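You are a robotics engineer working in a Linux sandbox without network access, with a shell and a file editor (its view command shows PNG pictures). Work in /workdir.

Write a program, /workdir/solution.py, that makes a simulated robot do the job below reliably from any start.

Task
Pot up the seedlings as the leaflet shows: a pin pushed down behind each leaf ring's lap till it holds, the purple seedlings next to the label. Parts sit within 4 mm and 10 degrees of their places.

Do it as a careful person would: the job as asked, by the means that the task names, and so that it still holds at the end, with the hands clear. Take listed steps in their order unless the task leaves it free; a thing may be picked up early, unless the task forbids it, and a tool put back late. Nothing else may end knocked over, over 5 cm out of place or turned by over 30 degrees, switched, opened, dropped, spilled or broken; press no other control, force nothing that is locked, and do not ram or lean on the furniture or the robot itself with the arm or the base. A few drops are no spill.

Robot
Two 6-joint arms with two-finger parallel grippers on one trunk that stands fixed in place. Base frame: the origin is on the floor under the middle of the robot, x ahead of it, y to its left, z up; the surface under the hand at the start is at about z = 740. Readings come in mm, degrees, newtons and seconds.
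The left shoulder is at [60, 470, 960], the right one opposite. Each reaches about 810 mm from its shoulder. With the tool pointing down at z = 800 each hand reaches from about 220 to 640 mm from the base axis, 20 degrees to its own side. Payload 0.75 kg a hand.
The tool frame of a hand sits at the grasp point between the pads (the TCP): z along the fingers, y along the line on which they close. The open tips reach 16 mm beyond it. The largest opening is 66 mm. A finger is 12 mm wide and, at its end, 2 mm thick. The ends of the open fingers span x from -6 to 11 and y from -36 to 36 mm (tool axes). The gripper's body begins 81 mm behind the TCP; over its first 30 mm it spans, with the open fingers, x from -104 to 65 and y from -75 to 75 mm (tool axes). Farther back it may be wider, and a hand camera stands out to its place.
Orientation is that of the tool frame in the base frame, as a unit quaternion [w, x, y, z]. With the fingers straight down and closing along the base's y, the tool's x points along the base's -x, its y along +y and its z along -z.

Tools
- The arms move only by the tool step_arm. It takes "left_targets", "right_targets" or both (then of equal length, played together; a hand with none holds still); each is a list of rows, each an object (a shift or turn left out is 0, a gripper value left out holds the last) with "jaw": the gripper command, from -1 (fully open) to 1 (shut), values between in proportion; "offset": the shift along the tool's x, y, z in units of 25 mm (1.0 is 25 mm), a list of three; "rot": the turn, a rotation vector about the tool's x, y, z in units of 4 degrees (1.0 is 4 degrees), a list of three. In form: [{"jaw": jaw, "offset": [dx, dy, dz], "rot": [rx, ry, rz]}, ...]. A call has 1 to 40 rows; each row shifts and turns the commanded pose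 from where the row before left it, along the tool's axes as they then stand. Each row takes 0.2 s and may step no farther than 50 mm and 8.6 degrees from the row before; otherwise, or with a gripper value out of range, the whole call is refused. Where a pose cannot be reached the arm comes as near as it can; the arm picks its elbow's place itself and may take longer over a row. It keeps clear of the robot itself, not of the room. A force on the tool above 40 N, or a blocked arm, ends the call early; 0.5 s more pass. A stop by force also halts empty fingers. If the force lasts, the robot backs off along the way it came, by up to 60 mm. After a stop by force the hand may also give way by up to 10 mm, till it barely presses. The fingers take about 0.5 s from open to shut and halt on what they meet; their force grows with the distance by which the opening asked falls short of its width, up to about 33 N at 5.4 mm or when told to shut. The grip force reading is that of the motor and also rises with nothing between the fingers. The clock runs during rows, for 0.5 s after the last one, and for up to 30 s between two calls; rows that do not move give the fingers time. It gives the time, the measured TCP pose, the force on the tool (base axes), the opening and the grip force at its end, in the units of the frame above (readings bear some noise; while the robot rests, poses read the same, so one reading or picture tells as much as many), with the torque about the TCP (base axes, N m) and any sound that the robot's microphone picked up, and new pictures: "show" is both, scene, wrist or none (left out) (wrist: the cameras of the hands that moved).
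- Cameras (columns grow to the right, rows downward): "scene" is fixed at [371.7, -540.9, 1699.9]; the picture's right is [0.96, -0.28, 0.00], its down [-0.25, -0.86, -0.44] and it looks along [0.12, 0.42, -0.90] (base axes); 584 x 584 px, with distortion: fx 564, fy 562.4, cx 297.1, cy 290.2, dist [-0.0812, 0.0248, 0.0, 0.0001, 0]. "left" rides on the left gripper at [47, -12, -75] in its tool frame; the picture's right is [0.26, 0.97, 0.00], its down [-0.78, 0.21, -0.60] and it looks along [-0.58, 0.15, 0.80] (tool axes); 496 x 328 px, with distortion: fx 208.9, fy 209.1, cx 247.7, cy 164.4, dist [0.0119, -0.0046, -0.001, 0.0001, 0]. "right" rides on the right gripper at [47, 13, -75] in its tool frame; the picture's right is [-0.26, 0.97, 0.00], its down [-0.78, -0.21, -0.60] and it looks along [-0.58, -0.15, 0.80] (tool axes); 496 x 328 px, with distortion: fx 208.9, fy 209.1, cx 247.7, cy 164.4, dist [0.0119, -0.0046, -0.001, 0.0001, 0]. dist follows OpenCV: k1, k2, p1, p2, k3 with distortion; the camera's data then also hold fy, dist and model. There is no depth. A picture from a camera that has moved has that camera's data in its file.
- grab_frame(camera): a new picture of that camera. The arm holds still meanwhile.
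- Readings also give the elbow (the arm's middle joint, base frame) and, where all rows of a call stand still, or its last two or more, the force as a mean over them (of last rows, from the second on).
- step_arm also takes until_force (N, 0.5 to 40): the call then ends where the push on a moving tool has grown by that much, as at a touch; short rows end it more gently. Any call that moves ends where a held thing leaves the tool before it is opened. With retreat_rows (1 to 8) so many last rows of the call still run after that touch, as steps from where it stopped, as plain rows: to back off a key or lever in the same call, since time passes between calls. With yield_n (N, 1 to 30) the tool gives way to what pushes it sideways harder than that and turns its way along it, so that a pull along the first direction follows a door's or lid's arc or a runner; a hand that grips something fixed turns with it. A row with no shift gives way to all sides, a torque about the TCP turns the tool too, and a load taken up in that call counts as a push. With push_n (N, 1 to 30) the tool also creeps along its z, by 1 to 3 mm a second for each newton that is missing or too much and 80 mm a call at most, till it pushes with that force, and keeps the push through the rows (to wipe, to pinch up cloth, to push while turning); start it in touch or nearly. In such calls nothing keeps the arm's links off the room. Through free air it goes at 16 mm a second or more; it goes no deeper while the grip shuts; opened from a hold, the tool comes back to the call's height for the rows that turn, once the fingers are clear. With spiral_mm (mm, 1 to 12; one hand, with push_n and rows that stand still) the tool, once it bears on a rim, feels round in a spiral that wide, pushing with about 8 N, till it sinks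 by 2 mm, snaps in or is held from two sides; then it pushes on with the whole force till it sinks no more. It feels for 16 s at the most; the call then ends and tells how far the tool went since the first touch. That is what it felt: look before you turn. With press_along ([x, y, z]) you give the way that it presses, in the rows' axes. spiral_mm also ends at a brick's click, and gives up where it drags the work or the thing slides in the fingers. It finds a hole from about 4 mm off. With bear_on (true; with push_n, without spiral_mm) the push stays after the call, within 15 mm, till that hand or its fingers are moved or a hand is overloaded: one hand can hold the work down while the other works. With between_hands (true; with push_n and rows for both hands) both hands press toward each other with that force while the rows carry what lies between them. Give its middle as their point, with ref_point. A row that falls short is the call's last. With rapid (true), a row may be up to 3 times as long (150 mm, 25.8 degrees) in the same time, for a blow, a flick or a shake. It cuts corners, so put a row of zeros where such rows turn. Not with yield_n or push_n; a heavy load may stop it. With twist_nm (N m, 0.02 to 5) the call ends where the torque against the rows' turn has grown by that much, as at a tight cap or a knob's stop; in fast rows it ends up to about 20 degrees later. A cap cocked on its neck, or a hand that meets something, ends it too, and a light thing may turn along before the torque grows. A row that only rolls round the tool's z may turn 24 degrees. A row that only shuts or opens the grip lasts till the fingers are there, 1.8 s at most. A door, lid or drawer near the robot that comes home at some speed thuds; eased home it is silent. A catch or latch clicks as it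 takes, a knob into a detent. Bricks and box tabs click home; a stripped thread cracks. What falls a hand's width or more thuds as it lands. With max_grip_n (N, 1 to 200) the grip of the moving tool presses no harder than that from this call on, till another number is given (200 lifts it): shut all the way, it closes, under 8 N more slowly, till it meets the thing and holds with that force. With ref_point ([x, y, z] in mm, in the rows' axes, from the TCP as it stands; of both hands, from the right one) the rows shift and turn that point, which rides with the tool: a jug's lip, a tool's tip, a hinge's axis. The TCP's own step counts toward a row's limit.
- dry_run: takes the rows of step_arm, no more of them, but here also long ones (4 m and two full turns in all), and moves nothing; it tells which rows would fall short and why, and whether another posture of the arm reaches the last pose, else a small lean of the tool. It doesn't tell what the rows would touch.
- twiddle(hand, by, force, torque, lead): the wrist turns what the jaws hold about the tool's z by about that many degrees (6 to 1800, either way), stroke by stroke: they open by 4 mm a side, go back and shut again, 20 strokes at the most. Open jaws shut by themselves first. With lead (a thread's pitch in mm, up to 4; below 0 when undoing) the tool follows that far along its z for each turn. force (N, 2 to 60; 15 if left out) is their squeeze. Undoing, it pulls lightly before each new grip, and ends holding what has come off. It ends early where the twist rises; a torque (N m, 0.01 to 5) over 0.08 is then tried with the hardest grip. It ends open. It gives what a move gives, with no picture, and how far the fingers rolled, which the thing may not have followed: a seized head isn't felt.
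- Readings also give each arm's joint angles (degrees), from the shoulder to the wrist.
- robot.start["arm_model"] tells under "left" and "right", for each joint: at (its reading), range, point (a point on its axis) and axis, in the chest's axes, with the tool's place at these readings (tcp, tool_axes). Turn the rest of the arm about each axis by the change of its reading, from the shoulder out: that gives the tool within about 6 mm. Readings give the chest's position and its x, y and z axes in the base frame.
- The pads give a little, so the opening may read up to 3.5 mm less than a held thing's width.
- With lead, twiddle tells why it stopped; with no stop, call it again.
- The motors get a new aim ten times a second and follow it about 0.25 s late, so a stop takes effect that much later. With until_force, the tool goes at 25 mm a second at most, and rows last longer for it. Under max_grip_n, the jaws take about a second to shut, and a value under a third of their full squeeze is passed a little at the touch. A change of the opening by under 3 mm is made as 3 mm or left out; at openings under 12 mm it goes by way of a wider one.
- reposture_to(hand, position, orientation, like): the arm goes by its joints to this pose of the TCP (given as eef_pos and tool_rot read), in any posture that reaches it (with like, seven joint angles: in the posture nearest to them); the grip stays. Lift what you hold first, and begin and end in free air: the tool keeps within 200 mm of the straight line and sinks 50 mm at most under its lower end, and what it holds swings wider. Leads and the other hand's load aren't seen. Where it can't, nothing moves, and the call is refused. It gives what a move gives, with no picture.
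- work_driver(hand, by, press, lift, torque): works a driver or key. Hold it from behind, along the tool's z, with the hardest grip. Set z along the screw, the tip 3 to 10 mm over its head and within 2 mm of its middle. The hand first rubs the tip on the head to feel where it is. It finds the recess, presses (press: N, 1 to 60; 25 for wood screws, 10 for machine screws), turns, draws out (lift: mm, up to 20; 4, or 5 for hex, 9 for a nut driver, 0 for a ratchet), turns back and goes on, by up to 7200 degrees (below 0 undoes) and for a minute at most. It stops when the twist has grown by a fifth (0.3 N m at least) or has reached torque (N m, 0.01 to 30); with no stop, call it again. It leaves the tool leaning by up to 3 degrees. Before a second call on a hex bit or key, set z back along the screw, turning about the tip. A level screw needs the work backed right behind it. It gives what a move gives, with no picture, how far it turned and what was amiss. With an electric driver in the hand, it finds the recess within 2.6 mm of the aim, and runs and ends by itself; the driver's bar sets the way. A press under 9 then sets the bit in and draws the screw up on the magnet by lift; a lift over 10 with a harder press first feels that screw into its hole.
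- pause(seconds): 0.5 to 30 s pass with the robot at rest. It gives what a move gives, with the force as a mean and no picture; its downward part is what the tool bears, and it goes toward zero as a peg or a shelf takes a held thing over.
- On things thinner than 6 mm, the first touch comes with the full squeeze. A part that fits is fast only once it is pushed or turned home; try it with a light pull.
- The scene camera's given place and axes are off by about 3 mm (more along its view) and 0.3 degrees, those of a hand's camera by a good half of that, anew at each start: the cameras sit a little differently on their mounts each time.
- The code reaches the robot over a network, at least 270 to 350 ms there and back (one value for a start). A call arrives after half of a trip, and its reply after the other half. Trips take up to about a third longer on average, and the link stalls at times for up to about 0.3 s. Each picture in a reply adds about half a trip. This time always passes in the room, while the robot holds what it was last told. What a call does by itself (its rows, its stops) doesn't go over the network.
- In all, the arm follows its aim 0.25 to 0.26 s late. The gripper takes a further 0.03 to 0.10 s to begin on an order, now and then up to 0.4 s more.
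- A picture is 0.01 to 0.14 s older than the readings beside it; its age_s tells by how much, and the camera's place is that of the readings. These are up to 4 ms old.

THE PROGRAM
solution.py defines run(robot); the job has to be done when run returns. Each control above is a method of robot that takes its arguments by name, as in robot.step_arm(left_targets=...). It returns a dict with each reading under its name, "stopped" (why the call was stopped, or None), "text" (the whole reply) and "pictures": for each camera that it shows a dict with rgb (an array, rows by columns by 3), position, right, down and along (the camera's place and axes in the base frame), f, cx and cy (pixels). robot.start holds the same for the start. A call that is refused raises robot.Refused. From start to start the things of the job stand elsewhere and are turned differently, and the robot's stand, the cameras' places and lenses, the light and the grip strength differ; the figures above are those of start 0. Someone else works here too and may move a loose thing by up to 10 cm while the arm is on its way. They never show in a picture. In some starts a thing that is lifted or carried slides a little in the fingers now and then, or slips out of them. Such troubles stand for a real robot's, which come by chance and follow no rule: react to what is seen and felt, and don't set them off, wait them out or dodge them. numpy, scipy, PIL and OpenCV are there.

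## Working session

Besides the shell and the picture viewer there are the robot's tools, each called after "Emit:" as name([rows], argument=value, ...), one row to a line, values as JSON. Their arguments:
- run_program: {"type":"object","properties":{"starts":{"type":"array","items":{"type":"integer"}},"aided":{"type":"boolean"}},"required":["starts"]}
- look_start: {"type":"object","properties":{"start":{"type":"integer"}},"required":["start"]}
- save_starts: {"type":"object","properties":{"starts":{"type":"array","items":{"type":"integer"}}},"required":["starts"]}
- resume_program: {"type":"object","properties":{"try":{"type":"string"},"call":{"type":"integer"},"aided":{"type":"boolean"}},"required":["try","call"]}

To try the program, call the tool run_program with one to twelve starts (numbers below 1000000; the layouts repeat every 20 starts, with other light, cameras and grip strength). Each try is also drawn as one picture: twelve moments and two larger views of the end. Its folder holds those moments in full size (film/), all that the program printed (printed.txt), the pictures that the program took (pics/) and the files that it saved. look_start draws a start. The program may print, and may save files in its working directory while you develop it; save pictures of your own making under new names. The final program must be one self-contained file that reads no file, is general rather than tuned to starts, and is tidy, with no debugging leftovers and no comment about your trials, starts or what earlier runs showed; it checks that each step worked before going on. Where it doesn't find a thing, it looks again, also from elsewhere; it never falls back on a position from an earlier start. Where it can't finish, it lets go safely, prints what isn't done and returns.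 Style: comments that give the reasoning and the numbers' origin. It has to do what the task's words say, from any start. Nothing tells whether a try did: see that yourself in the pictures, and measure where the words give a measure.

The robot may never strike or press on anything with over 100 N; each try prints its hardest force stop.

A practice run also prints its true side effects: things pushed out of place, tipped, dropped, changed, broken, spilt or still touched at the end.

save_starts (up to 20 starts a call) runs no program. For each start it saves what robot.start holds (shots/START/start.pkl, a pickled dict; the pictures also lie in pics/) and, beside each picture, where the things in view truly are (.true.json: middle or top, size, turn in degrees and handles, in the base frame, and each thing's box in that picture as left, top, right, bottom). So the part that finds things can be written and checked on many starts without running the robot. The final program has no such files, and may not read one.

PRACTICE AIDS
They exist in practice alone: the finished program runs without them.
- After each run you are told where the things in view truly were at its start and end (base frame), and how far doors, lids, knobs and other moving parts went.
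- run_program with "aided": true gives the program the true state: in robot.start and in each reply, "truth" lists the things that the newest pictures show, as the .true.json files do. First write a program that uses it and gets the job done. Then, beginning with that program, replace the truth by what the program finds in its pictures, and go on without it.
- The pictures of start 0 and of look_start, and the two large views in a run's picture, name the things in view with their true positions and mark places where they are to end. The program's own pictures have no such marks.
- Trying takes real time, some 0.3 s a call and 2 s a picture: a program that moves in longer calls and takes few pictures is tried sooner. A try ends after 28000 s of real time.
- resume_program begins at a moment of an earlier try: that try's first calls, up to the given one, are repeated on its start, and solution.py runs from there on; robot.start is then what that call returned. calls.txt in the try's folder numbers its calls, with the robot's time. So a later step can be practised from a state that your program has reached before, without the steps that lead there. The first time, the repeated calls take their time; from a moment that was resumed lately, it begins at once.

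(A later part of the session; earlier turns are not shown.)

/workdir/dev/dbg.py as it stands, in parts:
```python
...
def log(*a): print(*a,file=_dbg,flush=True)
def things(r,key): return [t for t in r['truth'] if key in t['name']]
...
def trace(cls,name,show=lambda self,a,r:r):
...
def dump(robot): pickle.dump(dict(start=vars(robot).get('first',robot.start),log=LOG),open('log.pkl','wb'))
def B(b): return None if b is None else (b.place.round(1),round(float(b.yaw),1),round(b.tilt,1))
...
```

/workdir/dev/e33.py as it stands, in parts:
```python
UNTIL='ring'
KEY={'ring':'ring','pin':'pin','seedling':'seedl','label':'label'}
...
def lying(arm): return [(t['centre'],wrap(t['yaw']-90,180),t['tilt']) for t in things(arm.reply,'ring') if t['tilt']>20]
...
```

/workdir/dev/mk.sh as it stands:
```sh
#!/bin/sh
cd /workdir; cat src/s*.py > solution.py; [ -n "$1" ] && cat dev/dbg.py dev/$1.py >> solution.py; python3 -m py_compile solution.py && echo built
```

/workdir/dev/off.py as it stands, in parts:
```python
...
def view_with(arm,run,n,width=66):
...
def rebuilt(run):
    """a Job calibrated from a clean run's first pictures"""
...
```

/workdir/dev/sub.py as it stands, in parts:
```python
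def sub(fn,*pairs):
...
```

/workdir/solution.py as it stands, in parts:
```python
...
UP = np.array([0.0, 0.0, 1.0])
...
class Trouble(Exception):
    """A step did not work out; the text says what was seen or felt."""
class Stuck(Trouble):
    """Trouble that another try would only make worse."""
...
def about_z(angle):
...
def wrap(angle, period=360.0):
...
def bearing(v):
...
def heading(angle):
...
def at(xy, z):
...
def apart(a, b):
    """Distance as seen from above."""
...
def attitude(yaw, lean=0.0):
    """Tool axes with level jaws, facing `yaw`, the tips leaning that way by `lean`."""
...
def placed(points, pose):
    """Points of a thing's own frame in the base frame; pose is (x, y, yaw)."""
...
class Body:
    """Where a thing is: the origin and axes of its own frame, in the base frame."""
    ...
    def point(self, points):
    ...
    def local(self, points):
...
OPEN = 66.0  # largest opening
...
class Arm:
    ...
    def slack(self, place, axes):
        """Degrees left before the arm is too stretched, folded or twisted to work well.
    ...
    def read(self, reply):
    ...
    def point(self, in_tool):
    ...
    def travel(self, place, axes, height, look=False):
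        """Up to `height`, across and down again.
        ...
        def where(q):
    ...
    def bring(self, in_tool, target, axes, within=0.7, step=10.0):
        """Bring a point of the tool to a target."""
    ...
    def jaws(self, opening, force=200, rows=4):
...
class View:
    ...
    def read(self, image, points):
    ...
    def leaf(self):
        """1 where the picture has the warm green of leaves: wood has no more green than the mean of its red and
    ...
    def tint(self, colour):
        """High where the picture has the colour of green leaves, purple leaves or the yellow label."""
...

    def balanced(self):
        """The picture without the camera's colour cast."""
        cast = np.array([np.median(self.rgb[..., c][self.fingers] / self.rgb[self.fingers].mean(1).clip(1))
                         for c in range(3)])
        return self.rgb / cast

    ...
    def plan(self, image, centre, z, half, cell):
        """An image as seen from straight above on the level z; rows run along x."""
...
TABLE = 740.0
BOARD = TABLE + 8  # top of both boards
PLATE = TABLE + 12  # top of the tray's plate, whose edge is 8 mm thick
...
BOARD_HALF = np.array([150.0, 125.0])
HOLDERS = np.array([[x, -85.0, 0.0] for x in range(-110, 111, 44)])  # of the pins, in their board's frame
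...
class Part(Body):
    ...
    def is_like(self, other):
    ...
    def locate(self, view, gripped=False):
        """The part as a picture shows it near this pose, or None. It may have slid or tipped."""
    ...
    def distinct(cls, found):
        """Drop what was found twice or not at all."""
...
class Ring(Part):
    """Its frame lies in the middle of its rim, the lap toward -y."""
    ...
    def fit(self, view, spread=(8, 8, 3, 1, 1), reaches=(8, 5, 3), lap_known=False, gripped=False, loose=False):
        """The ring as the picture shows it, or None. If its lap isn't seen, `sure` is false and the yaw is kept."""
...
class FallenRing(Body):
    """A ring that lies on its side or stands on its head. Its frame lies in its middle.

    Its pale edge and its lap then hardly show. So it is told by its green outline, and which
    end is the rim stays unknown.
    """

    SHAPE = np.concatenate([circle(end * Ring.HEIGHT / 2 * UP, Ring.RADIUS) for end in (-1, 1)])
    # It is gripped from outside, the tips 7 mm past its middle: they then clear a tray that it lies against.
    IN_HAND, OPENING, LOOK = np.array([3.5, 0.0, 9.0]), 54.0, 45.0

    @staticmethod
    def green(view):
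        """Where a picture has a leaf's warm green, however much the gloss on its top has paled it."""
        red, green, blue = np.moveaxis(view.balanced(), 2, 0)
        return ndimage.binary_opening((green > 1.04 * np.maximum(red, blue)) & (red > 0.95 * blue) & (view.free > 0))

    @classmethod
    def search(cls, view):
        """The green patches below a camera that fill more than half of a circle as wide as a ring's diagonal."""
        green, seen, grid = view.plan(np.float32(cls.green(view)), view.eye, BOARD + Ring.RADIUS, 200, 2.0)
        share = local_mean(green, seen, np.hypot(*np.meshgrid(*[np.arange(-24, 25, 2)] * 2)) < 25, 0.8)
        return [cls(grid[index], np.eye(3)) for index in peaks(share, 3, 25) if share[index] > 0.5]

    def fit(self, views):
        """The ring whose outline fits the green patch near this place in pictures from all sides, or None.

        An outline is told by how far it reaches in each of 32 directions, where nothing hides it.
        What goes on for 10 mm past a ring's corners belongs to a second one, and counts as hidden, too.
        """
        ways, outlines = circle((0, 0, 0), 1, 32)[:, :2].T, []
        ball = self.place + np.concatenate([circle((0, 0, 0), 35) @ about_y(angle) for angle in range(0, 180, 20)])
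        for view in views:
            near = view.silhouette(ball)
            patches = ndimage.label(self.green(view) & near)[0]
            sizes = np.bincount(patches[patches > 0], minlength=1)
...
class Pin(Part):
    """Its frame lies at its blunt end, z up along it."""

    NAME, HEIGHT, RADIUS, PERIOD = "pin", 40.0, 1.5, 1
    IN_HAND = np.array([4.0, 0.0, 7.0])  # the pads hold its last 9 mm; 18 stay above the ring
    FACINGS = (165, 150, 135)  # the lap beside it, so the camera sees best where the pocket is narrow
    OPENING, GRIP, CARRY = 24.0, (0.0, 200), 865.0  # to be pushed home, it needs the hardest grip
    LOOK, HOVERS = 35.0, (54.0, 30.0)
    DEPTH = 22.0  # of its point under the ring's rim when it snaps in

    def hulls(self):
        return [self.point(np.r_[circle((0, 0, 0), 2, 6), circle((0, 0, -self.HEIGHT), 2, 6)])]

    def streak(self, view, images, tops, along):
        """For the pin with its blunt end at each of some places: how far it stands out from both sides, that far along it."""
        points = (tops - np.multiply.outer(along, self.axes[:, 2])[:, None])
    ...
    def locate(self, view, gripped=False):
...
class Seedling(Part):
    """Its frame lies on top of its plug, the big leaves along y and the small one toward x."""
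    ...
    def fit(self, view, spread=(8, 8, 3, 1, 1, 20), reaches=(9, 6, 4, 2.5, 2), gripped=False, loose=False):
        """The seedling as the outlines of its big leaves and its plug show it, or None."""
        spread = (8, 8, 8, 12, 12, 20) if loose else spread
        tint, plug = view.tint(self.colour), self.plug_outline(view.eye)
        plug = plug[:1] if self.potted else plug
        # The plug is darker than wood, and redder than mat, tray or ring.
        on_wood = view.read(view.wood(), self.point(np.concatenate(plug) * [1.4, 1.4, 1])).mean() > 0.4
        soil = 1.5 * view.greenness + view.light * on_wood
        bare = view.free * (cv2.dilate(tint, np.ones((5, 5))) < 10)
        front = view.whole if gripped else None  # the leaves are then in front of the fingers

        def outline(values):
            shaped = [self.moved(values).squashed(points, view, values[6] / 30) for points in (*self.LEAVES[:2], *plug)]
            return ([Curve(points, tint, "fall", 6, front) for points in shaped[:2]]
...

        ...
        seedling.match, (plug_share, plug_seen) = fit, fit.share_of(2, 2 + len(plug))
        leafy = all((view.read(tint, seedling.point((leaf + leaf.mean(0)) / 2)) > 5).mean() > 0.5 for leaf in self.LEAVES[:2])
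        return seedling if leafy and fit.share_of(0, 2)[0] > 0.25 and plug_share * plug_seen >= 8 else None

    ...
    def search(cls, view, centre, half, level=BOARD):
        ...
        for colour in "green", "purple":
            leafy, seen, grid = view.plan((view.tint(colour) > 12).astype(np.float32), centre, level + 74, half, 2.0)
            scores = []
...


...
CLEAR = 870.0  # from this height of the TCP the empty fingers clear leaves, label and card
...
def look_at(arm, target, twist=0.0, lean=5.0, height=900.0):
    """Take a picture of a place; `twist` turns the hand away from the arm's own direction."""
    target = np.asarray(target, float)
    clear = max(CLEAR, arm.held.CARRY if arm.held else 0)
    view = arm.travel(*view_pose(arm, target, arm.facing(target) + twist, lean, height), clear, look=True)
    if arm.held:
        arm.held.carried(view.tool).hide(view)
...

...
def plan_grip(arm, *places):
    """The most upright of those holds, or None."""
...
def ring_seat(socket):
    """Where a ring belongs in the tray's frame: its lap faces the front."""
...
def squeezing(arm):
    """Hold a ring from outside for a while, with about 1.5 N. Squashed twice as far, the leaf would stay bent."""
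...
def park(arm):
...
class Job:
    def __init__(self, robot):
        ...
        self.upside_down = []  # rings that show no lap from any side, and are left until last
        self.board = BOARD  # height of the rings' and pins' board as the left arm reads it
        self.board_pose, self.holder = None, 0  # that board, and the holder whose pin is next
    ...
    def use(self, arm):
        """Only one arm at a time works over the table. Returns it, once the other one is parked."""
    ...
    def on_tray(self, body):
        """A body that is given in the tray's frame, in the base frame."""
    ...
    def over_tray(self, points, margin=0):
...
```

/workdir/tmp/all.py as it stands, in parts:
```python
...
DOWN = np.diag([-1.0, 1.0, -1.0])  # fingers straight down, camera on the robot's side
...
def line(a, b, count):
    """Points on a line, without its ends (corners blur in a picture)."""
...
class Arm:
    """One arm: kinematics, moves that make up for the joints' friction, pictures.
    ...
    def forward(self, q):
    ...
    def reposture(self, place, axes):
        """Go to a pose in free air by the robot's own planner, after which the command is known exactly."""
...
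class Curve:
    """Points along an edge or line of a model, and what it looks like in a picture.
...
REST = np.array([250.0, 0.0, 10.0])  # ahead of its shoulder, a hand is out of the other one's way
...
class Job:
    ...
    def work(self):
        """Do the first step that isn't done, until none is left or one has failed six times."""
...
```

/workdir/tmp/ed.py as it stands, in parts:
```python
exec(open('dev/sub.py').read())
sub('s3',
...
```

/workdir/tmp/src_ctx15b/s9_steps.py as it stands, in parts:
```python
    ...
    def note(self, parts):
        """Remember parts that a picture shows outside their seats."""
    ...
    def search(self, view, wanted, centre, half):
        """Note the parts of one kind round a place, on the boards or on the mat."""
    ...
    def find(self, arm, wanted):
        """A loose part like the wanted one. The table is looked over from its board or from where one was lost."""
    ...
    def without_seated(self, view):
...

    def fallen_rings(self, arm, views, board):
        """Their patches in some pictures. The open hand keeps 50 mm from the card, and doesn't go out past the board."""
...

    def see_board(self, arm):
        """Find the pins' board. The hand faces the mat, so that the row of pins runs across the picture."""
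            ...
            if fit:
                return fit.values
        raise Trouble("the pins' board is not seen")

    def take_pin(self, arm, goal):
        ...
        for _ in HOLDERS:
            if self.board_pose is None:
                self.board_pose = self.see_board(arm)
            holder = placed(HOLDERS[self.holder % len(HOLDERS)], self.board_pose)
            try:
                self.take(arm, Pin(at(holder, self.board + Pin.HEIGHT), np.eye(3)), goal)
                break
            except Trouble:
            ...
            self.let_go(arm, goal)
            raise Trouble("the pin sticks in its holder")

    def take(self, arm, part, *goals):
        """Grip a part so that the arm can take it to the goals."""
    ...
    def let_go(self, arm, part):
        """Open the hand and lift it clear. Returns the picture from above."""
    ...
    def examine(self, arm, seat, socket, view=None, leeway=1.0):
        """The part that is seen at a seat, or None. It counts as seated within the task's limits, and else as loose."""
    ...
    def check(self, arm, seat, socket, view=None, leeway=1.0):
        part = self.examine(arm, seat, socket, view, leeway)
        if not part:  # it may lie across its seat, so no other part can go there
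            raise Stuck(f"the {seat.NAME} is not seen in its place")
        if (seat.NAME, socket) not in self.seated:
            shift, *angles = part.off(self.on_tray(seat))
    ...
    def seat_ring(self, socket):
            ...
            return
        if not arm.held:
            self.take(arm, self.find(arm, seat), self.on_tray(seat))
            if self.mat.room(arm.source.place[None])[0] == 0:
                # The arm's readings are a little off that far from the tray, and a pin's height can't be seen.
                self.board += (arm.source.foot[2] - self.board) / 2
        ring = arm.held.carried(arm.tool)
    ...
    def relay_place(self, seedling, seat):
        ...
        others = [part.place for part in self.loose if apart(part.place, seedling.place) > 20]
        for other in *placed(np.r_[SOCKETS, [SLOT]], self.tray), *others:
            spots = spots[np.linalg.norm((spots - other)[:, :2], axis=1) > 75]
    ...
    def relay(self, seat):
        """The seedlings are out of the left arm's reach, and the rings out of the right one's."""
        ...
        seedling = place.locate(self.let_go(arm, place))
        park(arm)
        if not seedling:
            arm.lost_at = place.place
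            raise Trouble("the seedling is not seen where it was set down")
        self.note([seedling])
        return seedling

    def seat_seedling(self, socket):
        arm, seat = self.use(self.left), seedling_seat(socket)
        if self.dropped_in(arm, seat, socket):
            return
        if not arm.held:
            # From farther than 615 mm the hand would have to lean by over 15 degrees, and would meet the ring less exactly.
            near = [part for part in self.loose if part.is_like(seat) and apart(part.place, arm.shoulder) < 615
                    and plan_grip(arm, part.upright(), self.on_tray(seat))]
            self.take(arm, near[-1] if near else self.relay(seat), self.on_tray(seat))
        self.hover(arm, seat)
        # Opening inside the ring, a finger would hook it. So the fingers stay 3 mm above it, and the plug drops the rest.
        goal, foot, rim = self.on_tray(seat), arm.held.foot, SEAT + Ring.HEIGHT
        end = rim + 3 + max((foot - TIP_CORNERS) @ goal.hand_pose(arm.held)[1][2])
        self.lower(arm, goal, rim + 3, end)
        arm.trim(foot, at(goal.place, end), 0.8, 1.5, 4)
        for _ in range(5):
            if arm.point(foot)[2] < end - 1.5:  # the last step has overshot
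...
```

```bash
cd /workdir; d=$(ls -d runs/* | tail -1); echo $d; grep -v "  view" $d/dbg.txt | cut -c1-220 | sed "s/\.0\([],]\)/\1/g; s/'//g" | paste - - 
```

```text
runs/107_start138
== grip (0, 4) 3 [474.5 331.3 794.3] F [-4.3  1.5 -0.2] w 1.9 g 5.7	[(b pin, [473, 336, 768], -170, 3), (board, [448, 418, 786], -82, 0)]
lifted [474.1 331.3 803.1] F [ 2.3 -0.8 -2.5] w 2.2 g 5.8	[(b pin, [473, 335, 777], -166, 3), (board, [448, 417, 786], -82, 0)]
== grip (0, 4) -3 [475.2 334.5 797.9] F [ 2.5 -1.7 -0.2] w 1.7 g 15.7	[(b pin, [475, 336, 768], -158, 3), (board, [448, 418, 786], -82, 0)]
lifted [477.  333.9 806.9] F [ 2.9 -0.7 -1.3] w 1.7 g 15.3	[(b pin, [476, 336, 777], -156, 3), (board, [448, 418, 786], -82, 0)]
== grip (0, 4) 5 [473.6 329.9 794.7] F [-3.8  1.  -0.5] w 2.2 g 5.1	[(b pin, [473, 334, 768], -159, 1), (board, [447, 416, 786], -82, 0)]
lifted [475.4 329.7 803.9] F [ 6.4 -2.8 -2.2] w 2.2 g 4.4	[(b pin, [474, 334, 777], -156, 3), (board, [447, 416, 786], -82, 0)]
== grip (0, 4) -5 [475.8 333.4 795. ] F [-4.1  0.4  1.8] w 1.8 g 14.6	[(b pin, [475, 336, 768], -161, 3), (board, [448, 418, 786], -82, 0)]
lifted [474.8 333.4 804.3] F [-5.9  1.9  0.8] w 1.7 g 14.5	[(b pin, [474, 336, 777], -161, 1), (board, [449, 418, 786], -82, 0)]
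== grip (0, 4) 0 [478.8 331.1 796.6] F [-1.9 -0.5  0.3] w 2.2 g 4.7	[(b pin, [476, 336, 768], -158, 6), (board, [449, 418, 786], -82, 0)]
lifted [477.8 331.4 830.9] F [-1.2  1.2 -1.9] w 2.2 g 5.0	[(b pin, [475, 336, 802], -159, 3), (board, [449, 418, 786], -82, 0)]
tightened [477.5 331.  830.9] F [ 0.9 -1.2 -2.3] w 1.4 g 31.1	[(b pin, [475, 335, 802], -159, 3), (board, [449, 418, 786], -82, 0)]
== grip (1.8, 200) 3 [515.2 339.  794.6] F [ 5.2 -1.4  0.2] w 2.2 g 3.6	[(b pin, [518, 341, 768], -171, 3), (board, [449, 418, 786], -82, 0)]
lifted [515.2 339.7 803.4] F [ 2.7 -0.1 -1.3] w 2.3 g 4.0	[(b pin, [517, 342, 776], -158, 2), (board, [448, 418, 786], -82, 0)]
== grip (1.8, 200) -3 [520.5 342.9 795.8] F [ 0.9 -0.7 -0.6] w 2.3 g 2.7	[(b pin, [520, 346, 768], -156, 2), (board, [450, 421, 786], -81, 0)]
lifted [521.1 342.7 805.8] F [ 2.5 -1.6 -1.4] w 2.3 g 2.5	[(b pin, [520, 346, 778], -155, 2), (board, [450, 421, 786], -81, 0)]
== grip (1.8, 200) 5 [519.2 340.8 797.5] F [ 2.8 -1.8 -0.5] w 2.3 g 2.4	[(b pin, [519, 344, 769], -159, 3), (board, [449, 419, 786], -82, 0)]
lifted [519.8 341.  807.5] F [ 6.2 -1.5 -0.9] w 2.3 g 3.2	[(b pin, [519, 344, 779], -158, 1), (board, [449, 419, 786], -82, 0)]
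== grip (1.8, 200) -5 [520.2 346.1 795.5] F [ 1.2 -0.9  0. ] w 2.3 g 3.1	[(b pin, [522, 347, 768], -154, 1), (board, [451, 422, 786], -81, 0)]
lifted [519.6 346.4 803.8] F [ 1.8 -0.8 -1.6] w 2.3 g 3.7	[(b pin, [522, 347, 776], -154, 0), (board, [451, 422, 786], -81, 0)]
== grip (1.8, 200) 0 [526.8 343.2 797.4] F [ 4.2 -2.1 -0.5] w 1.4 g 29.8	[(b pin, [524, 347, 769], -153, 4), (board, [452, 422, 786], -80, 0)]
lifted [527.9 342.9 832.9] F [ 2.6 -1.  -0.7] w 1.4 g 29.7	[(b pin, [525, 347, 804], -153, 4), (board, [452, 422, 786], -80, 0)]
tightened [528.  342.9 832.9] F [ 2.7 -1.5 -0.4] w 1.4 g 30.5	[(b pin, [525, 347, 804], -153, 4), (board, [452, 422, 786], -80, 0)]
== grip (0, 200) 3 [568.  350.3 797.6] F [ 3.2 -0.7  0.5] w 1.4 g 29.6	[(b pin, [566, 353, 769], -160, 3), (board, [451, 421, 786], -81, 0)]
lifted [568.6 350.1 806.8] F [ 8.9 -2.  -1.3] w 1.4 g 30.0	[(b pin, [567, 353, 778], -161, 3), (board, [451, 421, 786], -81, 0)]
== grip (0, 200) -3 [571.4 353.1 796.6] F [ 3.9 -1.3  0.1] w 1.4 g 30.2	[(b pin, [569, 357, 768], -137, 3), (board, [453, 422, 786], -80, 0)]
lifted [570.4 353.2 804.8] F [-3.2  0.5 -1. ] w 1.4 g 29.8	[(b pin, [568, 357, 777], -138, 2), (board, [453, 422, 786], -80, 0)]
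== grip (0, 200) 5 [569.2 350.7 796.8] F [ 3.5 -0.2  0.4] w 1.4 g 30.3	[(b pin, [567, 354, 768], -132, 2), (board, [452, 422, 786], -80, 0)]
lifted [570.2 350.9 805.4] F [ 6.6 -1.5 -0.4] w 1.4 g 30.2	[(b pin, [568, 354, 777], -132, 3), (board, [452, 422, 786], -80, 0)]
== grip (0, 200) -5 [574.2 356.  796.7] F [ 5.  -0.5  0.2] w 1.4 g 29.8	[(b pin, [571, 361, 768], -136, 2), (board, [454, 425, 786], -79, 0)]
lifted [574.9 355.9 803.7] F [11.2 -2.4 -1.5] w 1.4 g 30.1	[(b pin, [571, 360, 775], -136, 2), (board, [454, 425, 786], -79, 0)]
== grip (0, 200) 0 [574.5 357.5 795.7] F [-1.7 -0.3 -0.2] w 1.4 g 29.9	[(b pin, [571, 362, 768], -136, 2), (board, [455, 425, 786], -79, 0)]
lifted [575.2 358.1 830.6] F [ 6.6 -1.5 -0.4] w 1.4 g 29.7	[(b pin, [572, 362, 803], -136, 1), (board, [455, 425, 786], -79, 0)]
tightened [575.2 358.  830.6] F [ 5.2 -2.3 -2.1] w 1.4 g 30.1	[(b pin, [572, 362, 803], -136, 1), (board, [455, 425, 786], -79, 0)]
```

```bash
cd /workdir; cat dev/sub.py; python3 - <<'E'
exec(open('dev/sub.py').read())
sub('s6',('''    OPENING, GRIP, CARRY = 24.0, (0.0, 200), 865.0  # to be pushed home, it needs the hardest grip
''','''    OPENING, GRIP, CARRY = 24.0, (0.0, 4), 865.0  # fingers that shut fast could drive it into its holder's wall
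'''))
sub('s3',('''    def balanced(self):
''','''    def tinted(self, colour, least):
        """1 where that tint reaches a level, and where such places surround a white glare, as on a glossy leaf."""
        plain = self.tint(colour) > least
        return np.float32(plain | ndimage.binary_closing(plain, iterations=12) & (self.rgb.max(2) > 240))

    def balanced(self):
'''))
sub('s7',('''        leafy = all((view.read(tint, seedling.point((leaf + leaf.mean(0)) / 2)) > 5).mean() > 0.5 for leaf in self.LEAVES[:2])
''','''        blades = seedling.point([(leaf + leaf.mean(0)) / 2 for leaf in self.LEAVES[:2]])
        leafy = view.read(view.tinted(self.colour, 5), blades).mean(1).min() > 0.5
'''),('''view.plan((view.tint(colour) > 12).astype(np.float32), centre''','''view.plan(view.tinted(colour, 12), centre'''))
sub('s8',('''    clear = max(CLEAR, arm.held.CARRY if arm.held else 0)
''','''    clear = max(CLEAR, arm.held.CARRY if arm.held else 0)
    arm.opening = arm.opening if arm.held else OPEN  # shut fingers hide half of the picture
'''),('''        self.board = BOARD ''','''        self.missing = []  # places where a seedling was lost, and may still lie
        self.board = BOARD '''))
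s=open('src/s9_steps.py').read()
i=s.index('    def fallen_rings(');k=s.index('    def see_board(')
s=s[:i]+'''    def green_patches(self, views):
        """The places in some pictures where a ring may be that doesn't sit in the tray."""
        return [patch for view in views for patch in FallenRing.search(self.without_seated(view))]

    def see_patch(self, arm, place):
        """Look at a green patch from four sides. Returns the ring there, upright or fallen, or None."""
        # Standing back by 60 mm, the camera sees the ring's ends at a slant.
        sides = [look_at(arm, place - 60 * heading(arm.facing(place) + twist), twist, 0, CLEAR) for twist in (-130, -45, 45, 130)]
        upright = [ring for view in sides for ring in Ring.search(self.without_seated(view), place, 40) if ring.sure]
        if len(upright) > 1:
            return upright[0]
        patch = min(self.green_patches(sides), key=lambda one: apart(one.place, place), default=None)
        return patch and patch.fit(sides)

    def clear_tray(self, arm):
        """Take a ring that lies on the tray back to where it came from, so that the next one isn't set down on it."""
        views = [look_at(arm, at(self.tray, PLATE), twist, 0, 935) for twist in (-45, 45)]
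        patch = next((patch for patch in self.green_patches(views) if self.over_tray(patch.place, 5)), None)
        ring = patch and self.see_patch(arm, patch.place)
        if isinstance(ring, Ring):
            self.note([ring])
            arm.lost_at = ring.place
        elif ring and self.over_tray(ring.place, 5):
            board = self.see_board(arm)
            ground = arm.source.foot if isinstance(arm.source, Ring) else board.point(FallenRing.SPOT)
            self.move_fallen(arm, ring, board, ground, -75, 0)  # lying crosswise, it can't roll off the board's outer edge

    def stand_ring_up(self, arm, views):
        """Tip a fallen ring that those pictures show over until its lap is on top. Returns it as it then stands.

        The hand takes it leaning outward and lets go leaning inward. That turns it by 55 degrees
        or more, and it falls the rest of a quarter turn by itself. The gripper's body then comes
        close to the board, so the other rings must have left it.
        """
        board, self.upside_down = self.see_board(arm), []

        def accessible(ring):  # the open hand keeps 50 mm from the card, and doesn't go out past the board
            return (board.local(ring.place)[:2] < BOARD_HALF - [50, 0]).all() and apart(ring.place, arm.shoulder) < 680

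        for place in [patch.place for patch in Part.distinct(filter(accessible, self.green_patches(views)))]:
            for _ in range(6):  # three quarter turns, and some that fail
                ring = self.see_patch(arm, place)
                if isinstance(ring, Ring):
                    return ring
                if not (ring and accessible(ring)):
                    break
                place = self.move_fallen(arm, ring, board, board.point(FallenRing.SPOT), 0, -45)
        raise Trouble("no ring is seen")

    def move_fallen(self, arm, ring, board, ground, twist, lean):
        """Take a fallen ring, and let go of it above a place with the hand turned and leaning so. Returns where."""
        pins = board.point(np.concatenate([HOLDERS + up * UP for up in np.linspace(0, Pin.HEIGHT, 9)]))
        near = {socket: self.on_tray(part) for (name, socket), part in self.seated.items()
                if name == "ring" and apart(self.on_tray(part).place, ring.place) < 70}
        grips = [hand for hand in ring.grips(arm) if not ring.in_the_way(hand, pins)]
        if not grips:
            raise Stuck("the hand can't get at a fallen ring")
        hand = min(grips, key=lambda hand: any(ring.in_the_way(hand, other.point(Ring.RIM)) for other in near.values()))
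        middle, spot = hand.local(ring.place), ground + np.hypot(Ring.RADIUS, Ring.HEIGHT / 2) * UP
        arm.opening = ring.OPENING
        arm.travel(hand.place + ring.LOOK * UP, hand.axes, CLEAR)
        try:
            arm.bring(middle, ring.place, hand.axes, 1.2)
            with squeezing(arm):
                axes = attitude(arm.facing(spot) + twist, lean)
                arm.travel(spot + 25 * UP - axes @ middle, axes, CLEAR)
                arm.bring(middle, spot, axes, 3.0, 4.0)
        except Trouble as trouble:
            raise Stuck(f"a fallen ring can't be moved: {trouble}") from trouble
        self.let_go(arm, ring)
        for socket in near:  # a finger may have caught one of them, too
            self.examine(arm, ring_seat(socket), socket)
        return spot

'''+s[k:]
open('src/s9_steps.py','w').write(s)
sub('s9',('''            if fit:
                return fit.values
        raise Trouble("the pins' board''','''            if fit:
                return Body(at(fit.values, self.board), about_z(fit.values[2]))
        raise Trouble("the pins' board'''),
('''            if self.board_pose is None:
                self.board_pose = self.see_board(arm)
            holder = placed(HOLDERS[self.holder % len(HOLDERS)], self.board_pose)
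            try:
                self.take(arm, Pin(at(holder, self.board + Pin.HEIGHT), np.eye(3)), goal)
''','''            self.board_pose = self.board_pose or self.see_board(arm)
            holder = self.board_pose.point(HOLDERS[self.holder % len(HOLDERS)])
            try:
                self.take(arm, Pin(holder + Pin.HEIGHT * UP, np.eye(3)), goal)
'''),
('''            raise Trouble("the pin sticks in its holder")
''','''            raise Trouble("the pin sticks in its holder")
        arm.jaws(0)  # to be pushed home, it needs the hardest grip
'''),
('''        if not part:  # it may lie across its seat, so no other part can go there
            raise Stuck(f"the {seat.NAME} is not seen in its place")
''','''        if not part:  # it may lie across its seat, and only a ring can be cleared away from there
            raise (Trouble if isinstance(seat, Ring) else Stuck)(f"the {seat.NAME} is not seen in its place")
'''),
('''        if not arm.held:
            self.take(arm, self.find(arm, seat), self.on_tray(seat))
''','''        if not arm.held:
            if self.failures["ring", socket] or self.failures["pin", socket]:
                self.clear_tray(arm)
            self.take(arm, self.find(arm, seat), self.on_tray(seat))
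'''),
('''self.tray), *others:''','''self.tray), *others, *self.missing:'''),
('''        park(arm)
        if not seedling:
            arm.lost_at = place.place
            raise Trouble("the seedling is not seen where it was set down")
        self.note([seedling])
        return seedling
''','''        if not seedling:
            self.left.lost_at = place.place
            raise Trouble("the seedling is not seen where it was set down")
        self.note([seedling])
        return seedling

    def next_seedling(self, seat):
        """A seedling that the left hand can take. If it has missed one, both cameras first look for that."""
        lost_at = self.left.lost_at
        for looker in None, self.left, self.right:
            if looker and lost_at is not None:
                self.search(look_at(self.use(looker), lost_at, 0, 5, 935), seat, lost_at, 130)
            # From farther than 615 mm the hand would have to lean by over 15 degrees, and would meet the ring less exactly.
            near = [part for part in self.loose if part.is_like(seat) and apart(part.place, self.left.shoulder) < 615
                    and plan_grip(self.left, part.upright(), self.on_tray(seat))]
            if near:
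                return near[-1]
        if lost_at is not None and all(apart(part.place, lost_at) > 100 for part in self.loose):
            self.missing.append(lost_at)
        self.left.lost_at = None
        return self.relay(seat)
'''),
('''            # From farther than 615 mm the hand would have to lean by over 15 degrees, and would meet the ring less exactly.
            near = [part for part in self.loose if part.is_like(seat) and apart(part.place, arm.shoulder) < 615
                    and plan_grip(arm, part.upright(), self.on_tray(seat))]
            self.take(arm, near[-1] if near else self.relay(seat), self.on_tray(seat))
''','''            seedling = self.next_seedling(seat)
            self.take(self.use(arm), seedling, self.on_tray(seat))
'''))
sub('s5',('''    IN_HAND, OPENING, LOOK = np.array([3.5, 0.0, 9.0]), 54.0, 45.0
''','''    IN_HAND, OPENING, LOOK = np.array([3.5, 0.0, 9.0]), 54.0, 45.0
    SPOT = np.array([-85.0, 60.0, 0.0])  # where it is stood up on the pins' board, far from them and from the card

    def grips(self, arm):
        """The poses in which an arm's hand can take it, those that lean farthest outward first."""
        facing = arm.facing(self.place)
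        facing += wrap(bearing(self.axes[:, 2]) - facing, 180) if abs(self.tilt - 90) < 45 else 0
        # Nearer to the ring's end, a finger gets past a pin that the ring has rolled against.
        for lean, twist, shift in itertools.product(range(24, -1, -2), (0, -15, 15, 180), (0, 7, 14)):
            axes = attitude(facing + twist, lean)
            hand = Body(self.place - axes @ (self.IN_HAND - [shift, 0, 0]), axes)
            if all(arm.slack(hand.place + up * UP, axes) > -2 for up in (0, self.LOOK)):
                yield hand

    @staticmethod
    def in_the_way(hand, points):
        """Whether any of some points is under or between the last 65 mm of the fingers that are open for it."""
        return (np.abs(hand.local(points) - [2.5, 0, -16]) < [10, 45, 33]).all(1).any()
'''))
E
grep -n "board_pose\|self.board\b" src/*.py; dev/mk.sh; awk 'length>130' solution.py
dev/t.sh <<'E'
run='103_start139'
j,start=rebuilt(run)
import time
for nr,nl in (547,549),(513,515):
    S=Seedling.search(view_with(j.right,run,nr,48),np.array([300,-40,0]),100,TABLE)
    v=view_with(j.left,run,nl,48);t=time.time();r=S[0].locate(v);print(r and (r.place,r.yaw,r.tilt,r.match.share),time.time()-t)
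    print([(s.place,s.yaw,s.match.share) for s in Seedling.search(v,np.array([300,-40,0]),100)])
t=time.time();v.tinted('green',5);print(time.time()-t)
E
```

```text
def sub(fn,*pairs):
    import glob
    fn=glob.glob('/workdir/src/'+fn+'*.py')[0] if '/' not in fn else fn
    s=open(fn).read()
    for a,b in pairs:
        assert a in s,(fn,a)
        s=s.replace(a,b)
    open(fn,'w').write(s)
src/s8_job.py:76:        self.board = BOARD  # height of the rings' and pins' board as the left arm reads it
src/s8_job.py:77:        self.board_pose, self.holder = None, 0  # that board, and the holder whose pin is next
src/s9_steps.py:125:                return Body(at(fit.values, self.board), about_z(fit.values[2]))
src/s9_steps.py:131:            self.board_pose = self.board_pose or self.see_board(arm)
src/s9_steps.py:132:            holder = self.board_pose.point(HOLDERS[self.holder % len(HOLDERS)])
src/s9_steps.py:137:                self.board_pose, self.holder = None, self.holder + 1  # perhaps the board has been moved
src/s9_steps.py:291:                self.board += (arm.source.foot[2] - self.board) / 2
built
        return [Curve(line(a, b, count), view.light, "rise", 8) for a, b, count in zip(outline, np.roll(outline, -1, 0), (10, 3) * 2)]
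(array([268.53, -50.76, 782.84]), np.float64(-179.16237920960288), 0.36835520234821567, np.float64(0.7792207792207793)) 0.04726386070251465
[(array([268.55, -50.54, 783.17]), np.float64(-179.29890333027973), np.float64(0.7692307692307693))]
(array([268.97, -50.6 , 782.99]), np.float64(-178.88835974032344), 0.2738340353280207, np.float64(0.810126582278481)) 0.045812368392944336
[(array([268.98, -50.43, 783.14]), np.float64(-179.1704993255971), np.float64(0.7974683544303798))]
0.018128395080566406
```

```bash
cd /workdir; grep -n -B4 'return \[Curve(line(a, b, count), view.light, "rise", 8)' src/s*.py; sed -n '/^class Done/,$p' dev/e31.py | cut -c1-220
```

```text
src/s4_tray.py-78-def fit_slot(view, tray):
src/s4_tray.py-79-    """The tray's pose, shifted so that the slot lies on the dark slit in its funnel; None if that isn't seen."""
src/s4_tray.py-80-    def slit(shift):
src/s4_tray.py-81-        outline = corners(np.r_[placed(SLOT, tray)[:2] + shift, tray[2]], np.array([7.3, 1.4])) + (SLOT[2] - 2) * UP
src/s4_tray.py:82:        return [Curve(line(a, b, count), view.light, "rise", 8) for a, b, count in zip(outline, np.roll(outline, -1, 0), (10, 3) * 2)]
class Done(Exception): pass
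def AX(r): return r and (r.place.round(1),'axis',round(float(wrap(bearing(r.axes[:,2]),180))),'tilt %.1f'%r.tilt)
def lying(arm): return [(t['centre'],wrap(t['yaw']-90,180),t['tilt']) for t in things(arm.reply,'ring') if t['tilt']>20]
trace(FallenRing,'fit',lambda s,a,r:(s.place.round(),AX(r),lying(J[0].left)));J=[]
trace(Job,'stand_ring_up',lambda s,a,r:r and (B(r),tru(a[0],'ring',r.place)))
_jw=Arm.jaws
def _jaws(self,o,*a,**k):
    _jw(self,o,*a,**k);log('  jaws',round(o,1),'->',self.width,self.reply[self.side+'_grip_force'],'at',self.place.round(0),'lean %.0f'%tilt_of(-self.axes[:,2]))
    if 30<o<55: self.look();log('   rings',[(t['centre'],t['yaw'],t['tilt']) for t in things(self.reply,'ring') if apart(t['centre'],self.place)<50])
Arm.jaws=_jaws
def relay(j,rng):
    arm=j.left
    for _ in range(1000):
        p=np.array([rng.uniform(300,560),rng.uniform(60,380),0])
        if not j.over_tray(p,28) and 300<apart(p,arm.shoulder)<560 and ((p-at(j.board_pose,0))@about_z(j.board_pose[2]))[0]<80 and min(apart(p,h) for h in placed(HOLDERS,j.board_pose))>45: break
    on_board=(np.abs((p-at(j.board_pose,0))@about_z(j.board_pose[2]))[:2]<BOARD_HALF+10).all()
    p[2]=j.board+22-8*(not on_board);L=lying(arm)
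    if L and L[0][2]<135:
        c=at(L[0][0][:2]+OFF[0],L[0][0][2]+1);axes=attitude(arm.facing(c)+wrap(L[0][1]-arm.facing(c),180));H=FallenRing.IN_HAND;arm.opening=54
        if L[0][0][2]>767: return
        arm.travel(c+40*UP,axes,870);arm.bring(H,c,axes,1.5)
        with squeezing(arm):
            axes=attitude(arm.facing(p)+rng.uniform(-160,160))
            arm.travel(p+30*UP,axes,870);arm.bring(H,p,axes,3,4)
        arm.jaws(54);arm.move(arm.place+60*UP);arm.opening=OPEN
    look_at(arm,at(p,TABLE),0,5,935);log('LAID at',p,lying(arm))
    arm.lost_at=None;j.loose=[]
OFF=[0]
def topple(j):
    arm=j.left;ring=j.on_tray(j.seated.pop(('ring',5)))
    j.see_tray(arm);OFF[0]=j.tray[:2]-things(arm.reply,'tray')[0]['centre'][:2]
    j.take(arm,ring,ring)
    s=at(placed([-70,20,0],j.board_pose),j.board+40);axes=attitude(arm.facing(s),-52)
    arm.travel(s+20*UP,attitude(arm.facing(s),-40),860);arm.move(s,axes);arm.held=None;arm.jaws(16);arm.move(arm.place+40*UP,attitude(arm.facing(s),-35));arm.opening=OPEN
    look_at(arm,at(s,TABLE),0,5,935);log('toppled',lying(arm))
def run(robot):
    j=restore(robot);J.append(j);j.goal=j.tray.copy();rng=np.random.default_rng(SEED+int(robot.start['time']))
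    try:
        j.board_pose=j.see_board(j.left)
        for n in range(N):
            log('#### round',n);topple(j);relay(j,rng)
            for k in range(4):
                try: j.seat_ring(5);break
                except Trouble as e: j.failures['ring',5]+=1
            else: break
            j.failures.clear()
        park(j.left)
    except Trouble as e: log('TROUBLE',e)
    finally: dump(robot)
SEED,N=2,3
```

```bash
cd /workdir; python3 - <<'E'
exec(open('dev/sub.py').read())
sub('s4',('''        return [Curve(line(a, b, count), view.light, "rise", 8) for a, b, count in zip(outline, np.roll(outline, -1, 0), (10, 3) * 2)]
''','''        return [Curve(line(*edge), view.light, "rise", 8) for edge in zip(outline, np.roll(outline, -1, 0), (10, 3) * 2)]
'''))
sub('s9',('''        self.left.lost_at = None
        return self.relay''','''        return self.relay'''))
s=open('dev/e33.py').read()
s=s[:s.index('def run(robot)')].replace("UNTIL='ring'","UNTIL='pin'")
s+='''
DROP=[None];CARRIES=[0];PLAN={}
_rf=Arm.rows_for
def _rows(self,commands):
    rows,done=_rf(self,commands)
    if DROP[0] is not None and self.held is not None:
        end=self.forward(commands[-1])[0];d=np.array([apart(self.forward(commands[k])[0],end) for k in done])
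        if d[0]>DROP[0]:
            k=int(np.argmax(d<DROP[0]));DROP[0]=None;log('DROPPING at row',k,'of',len(rows))
            for r in rows[k:k+2]: r['jaw']=0.7
    return rows,done
Arm.rows_for=_rows
_hv=Job.hover
def _hover(self,arm,seat):
    if isinstance(seat,Ring):
        CARRIES[0]+=1;DROP[0]=PLAN.get(CARRIES[0])
    return _hv(self,arm,seat)
Job.hover=_hover
trace(Job,'move_fallen',lambda s,a,r:(r,lying(a[0])))
trace(Job,'see_patch',lambda s,a,r:(type(r).__name__,B(r)))
trace(Job,'clear_tray',lambda s,a,r:[(t['centre'],t['tilt']) for t in things(a[0].reply,'ring') if t['tilt']>3])
def run(robot):
    rng=np.random.default_rng(int(abs(sum(robot.start['left_force'])*1000+robot.start['left_eef_pos'][0]*10)))
    PLAN.update({int(k):rng.uniform(40,190) for k in rng.choice(np.arange(1,8),2,replace=False)});log('PLAN',PLAN)
    j=Job(robot);J.append(j)
    try:
        for arm in j.left,j.right: arm.reposture(arm.shoulder+REST,DOWN)
        j.work()
    except Done: park(j.left)
    except Trouble as e: log('TROUBLE',e)
    finally: dump(robot)
'''
open('dev/e35.py','w').write(s)
E
dev/mk.sh e35; df -h /workdir | tail -1
```

```text
built
/dev/vda        252G   15G   67G  19% /
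```

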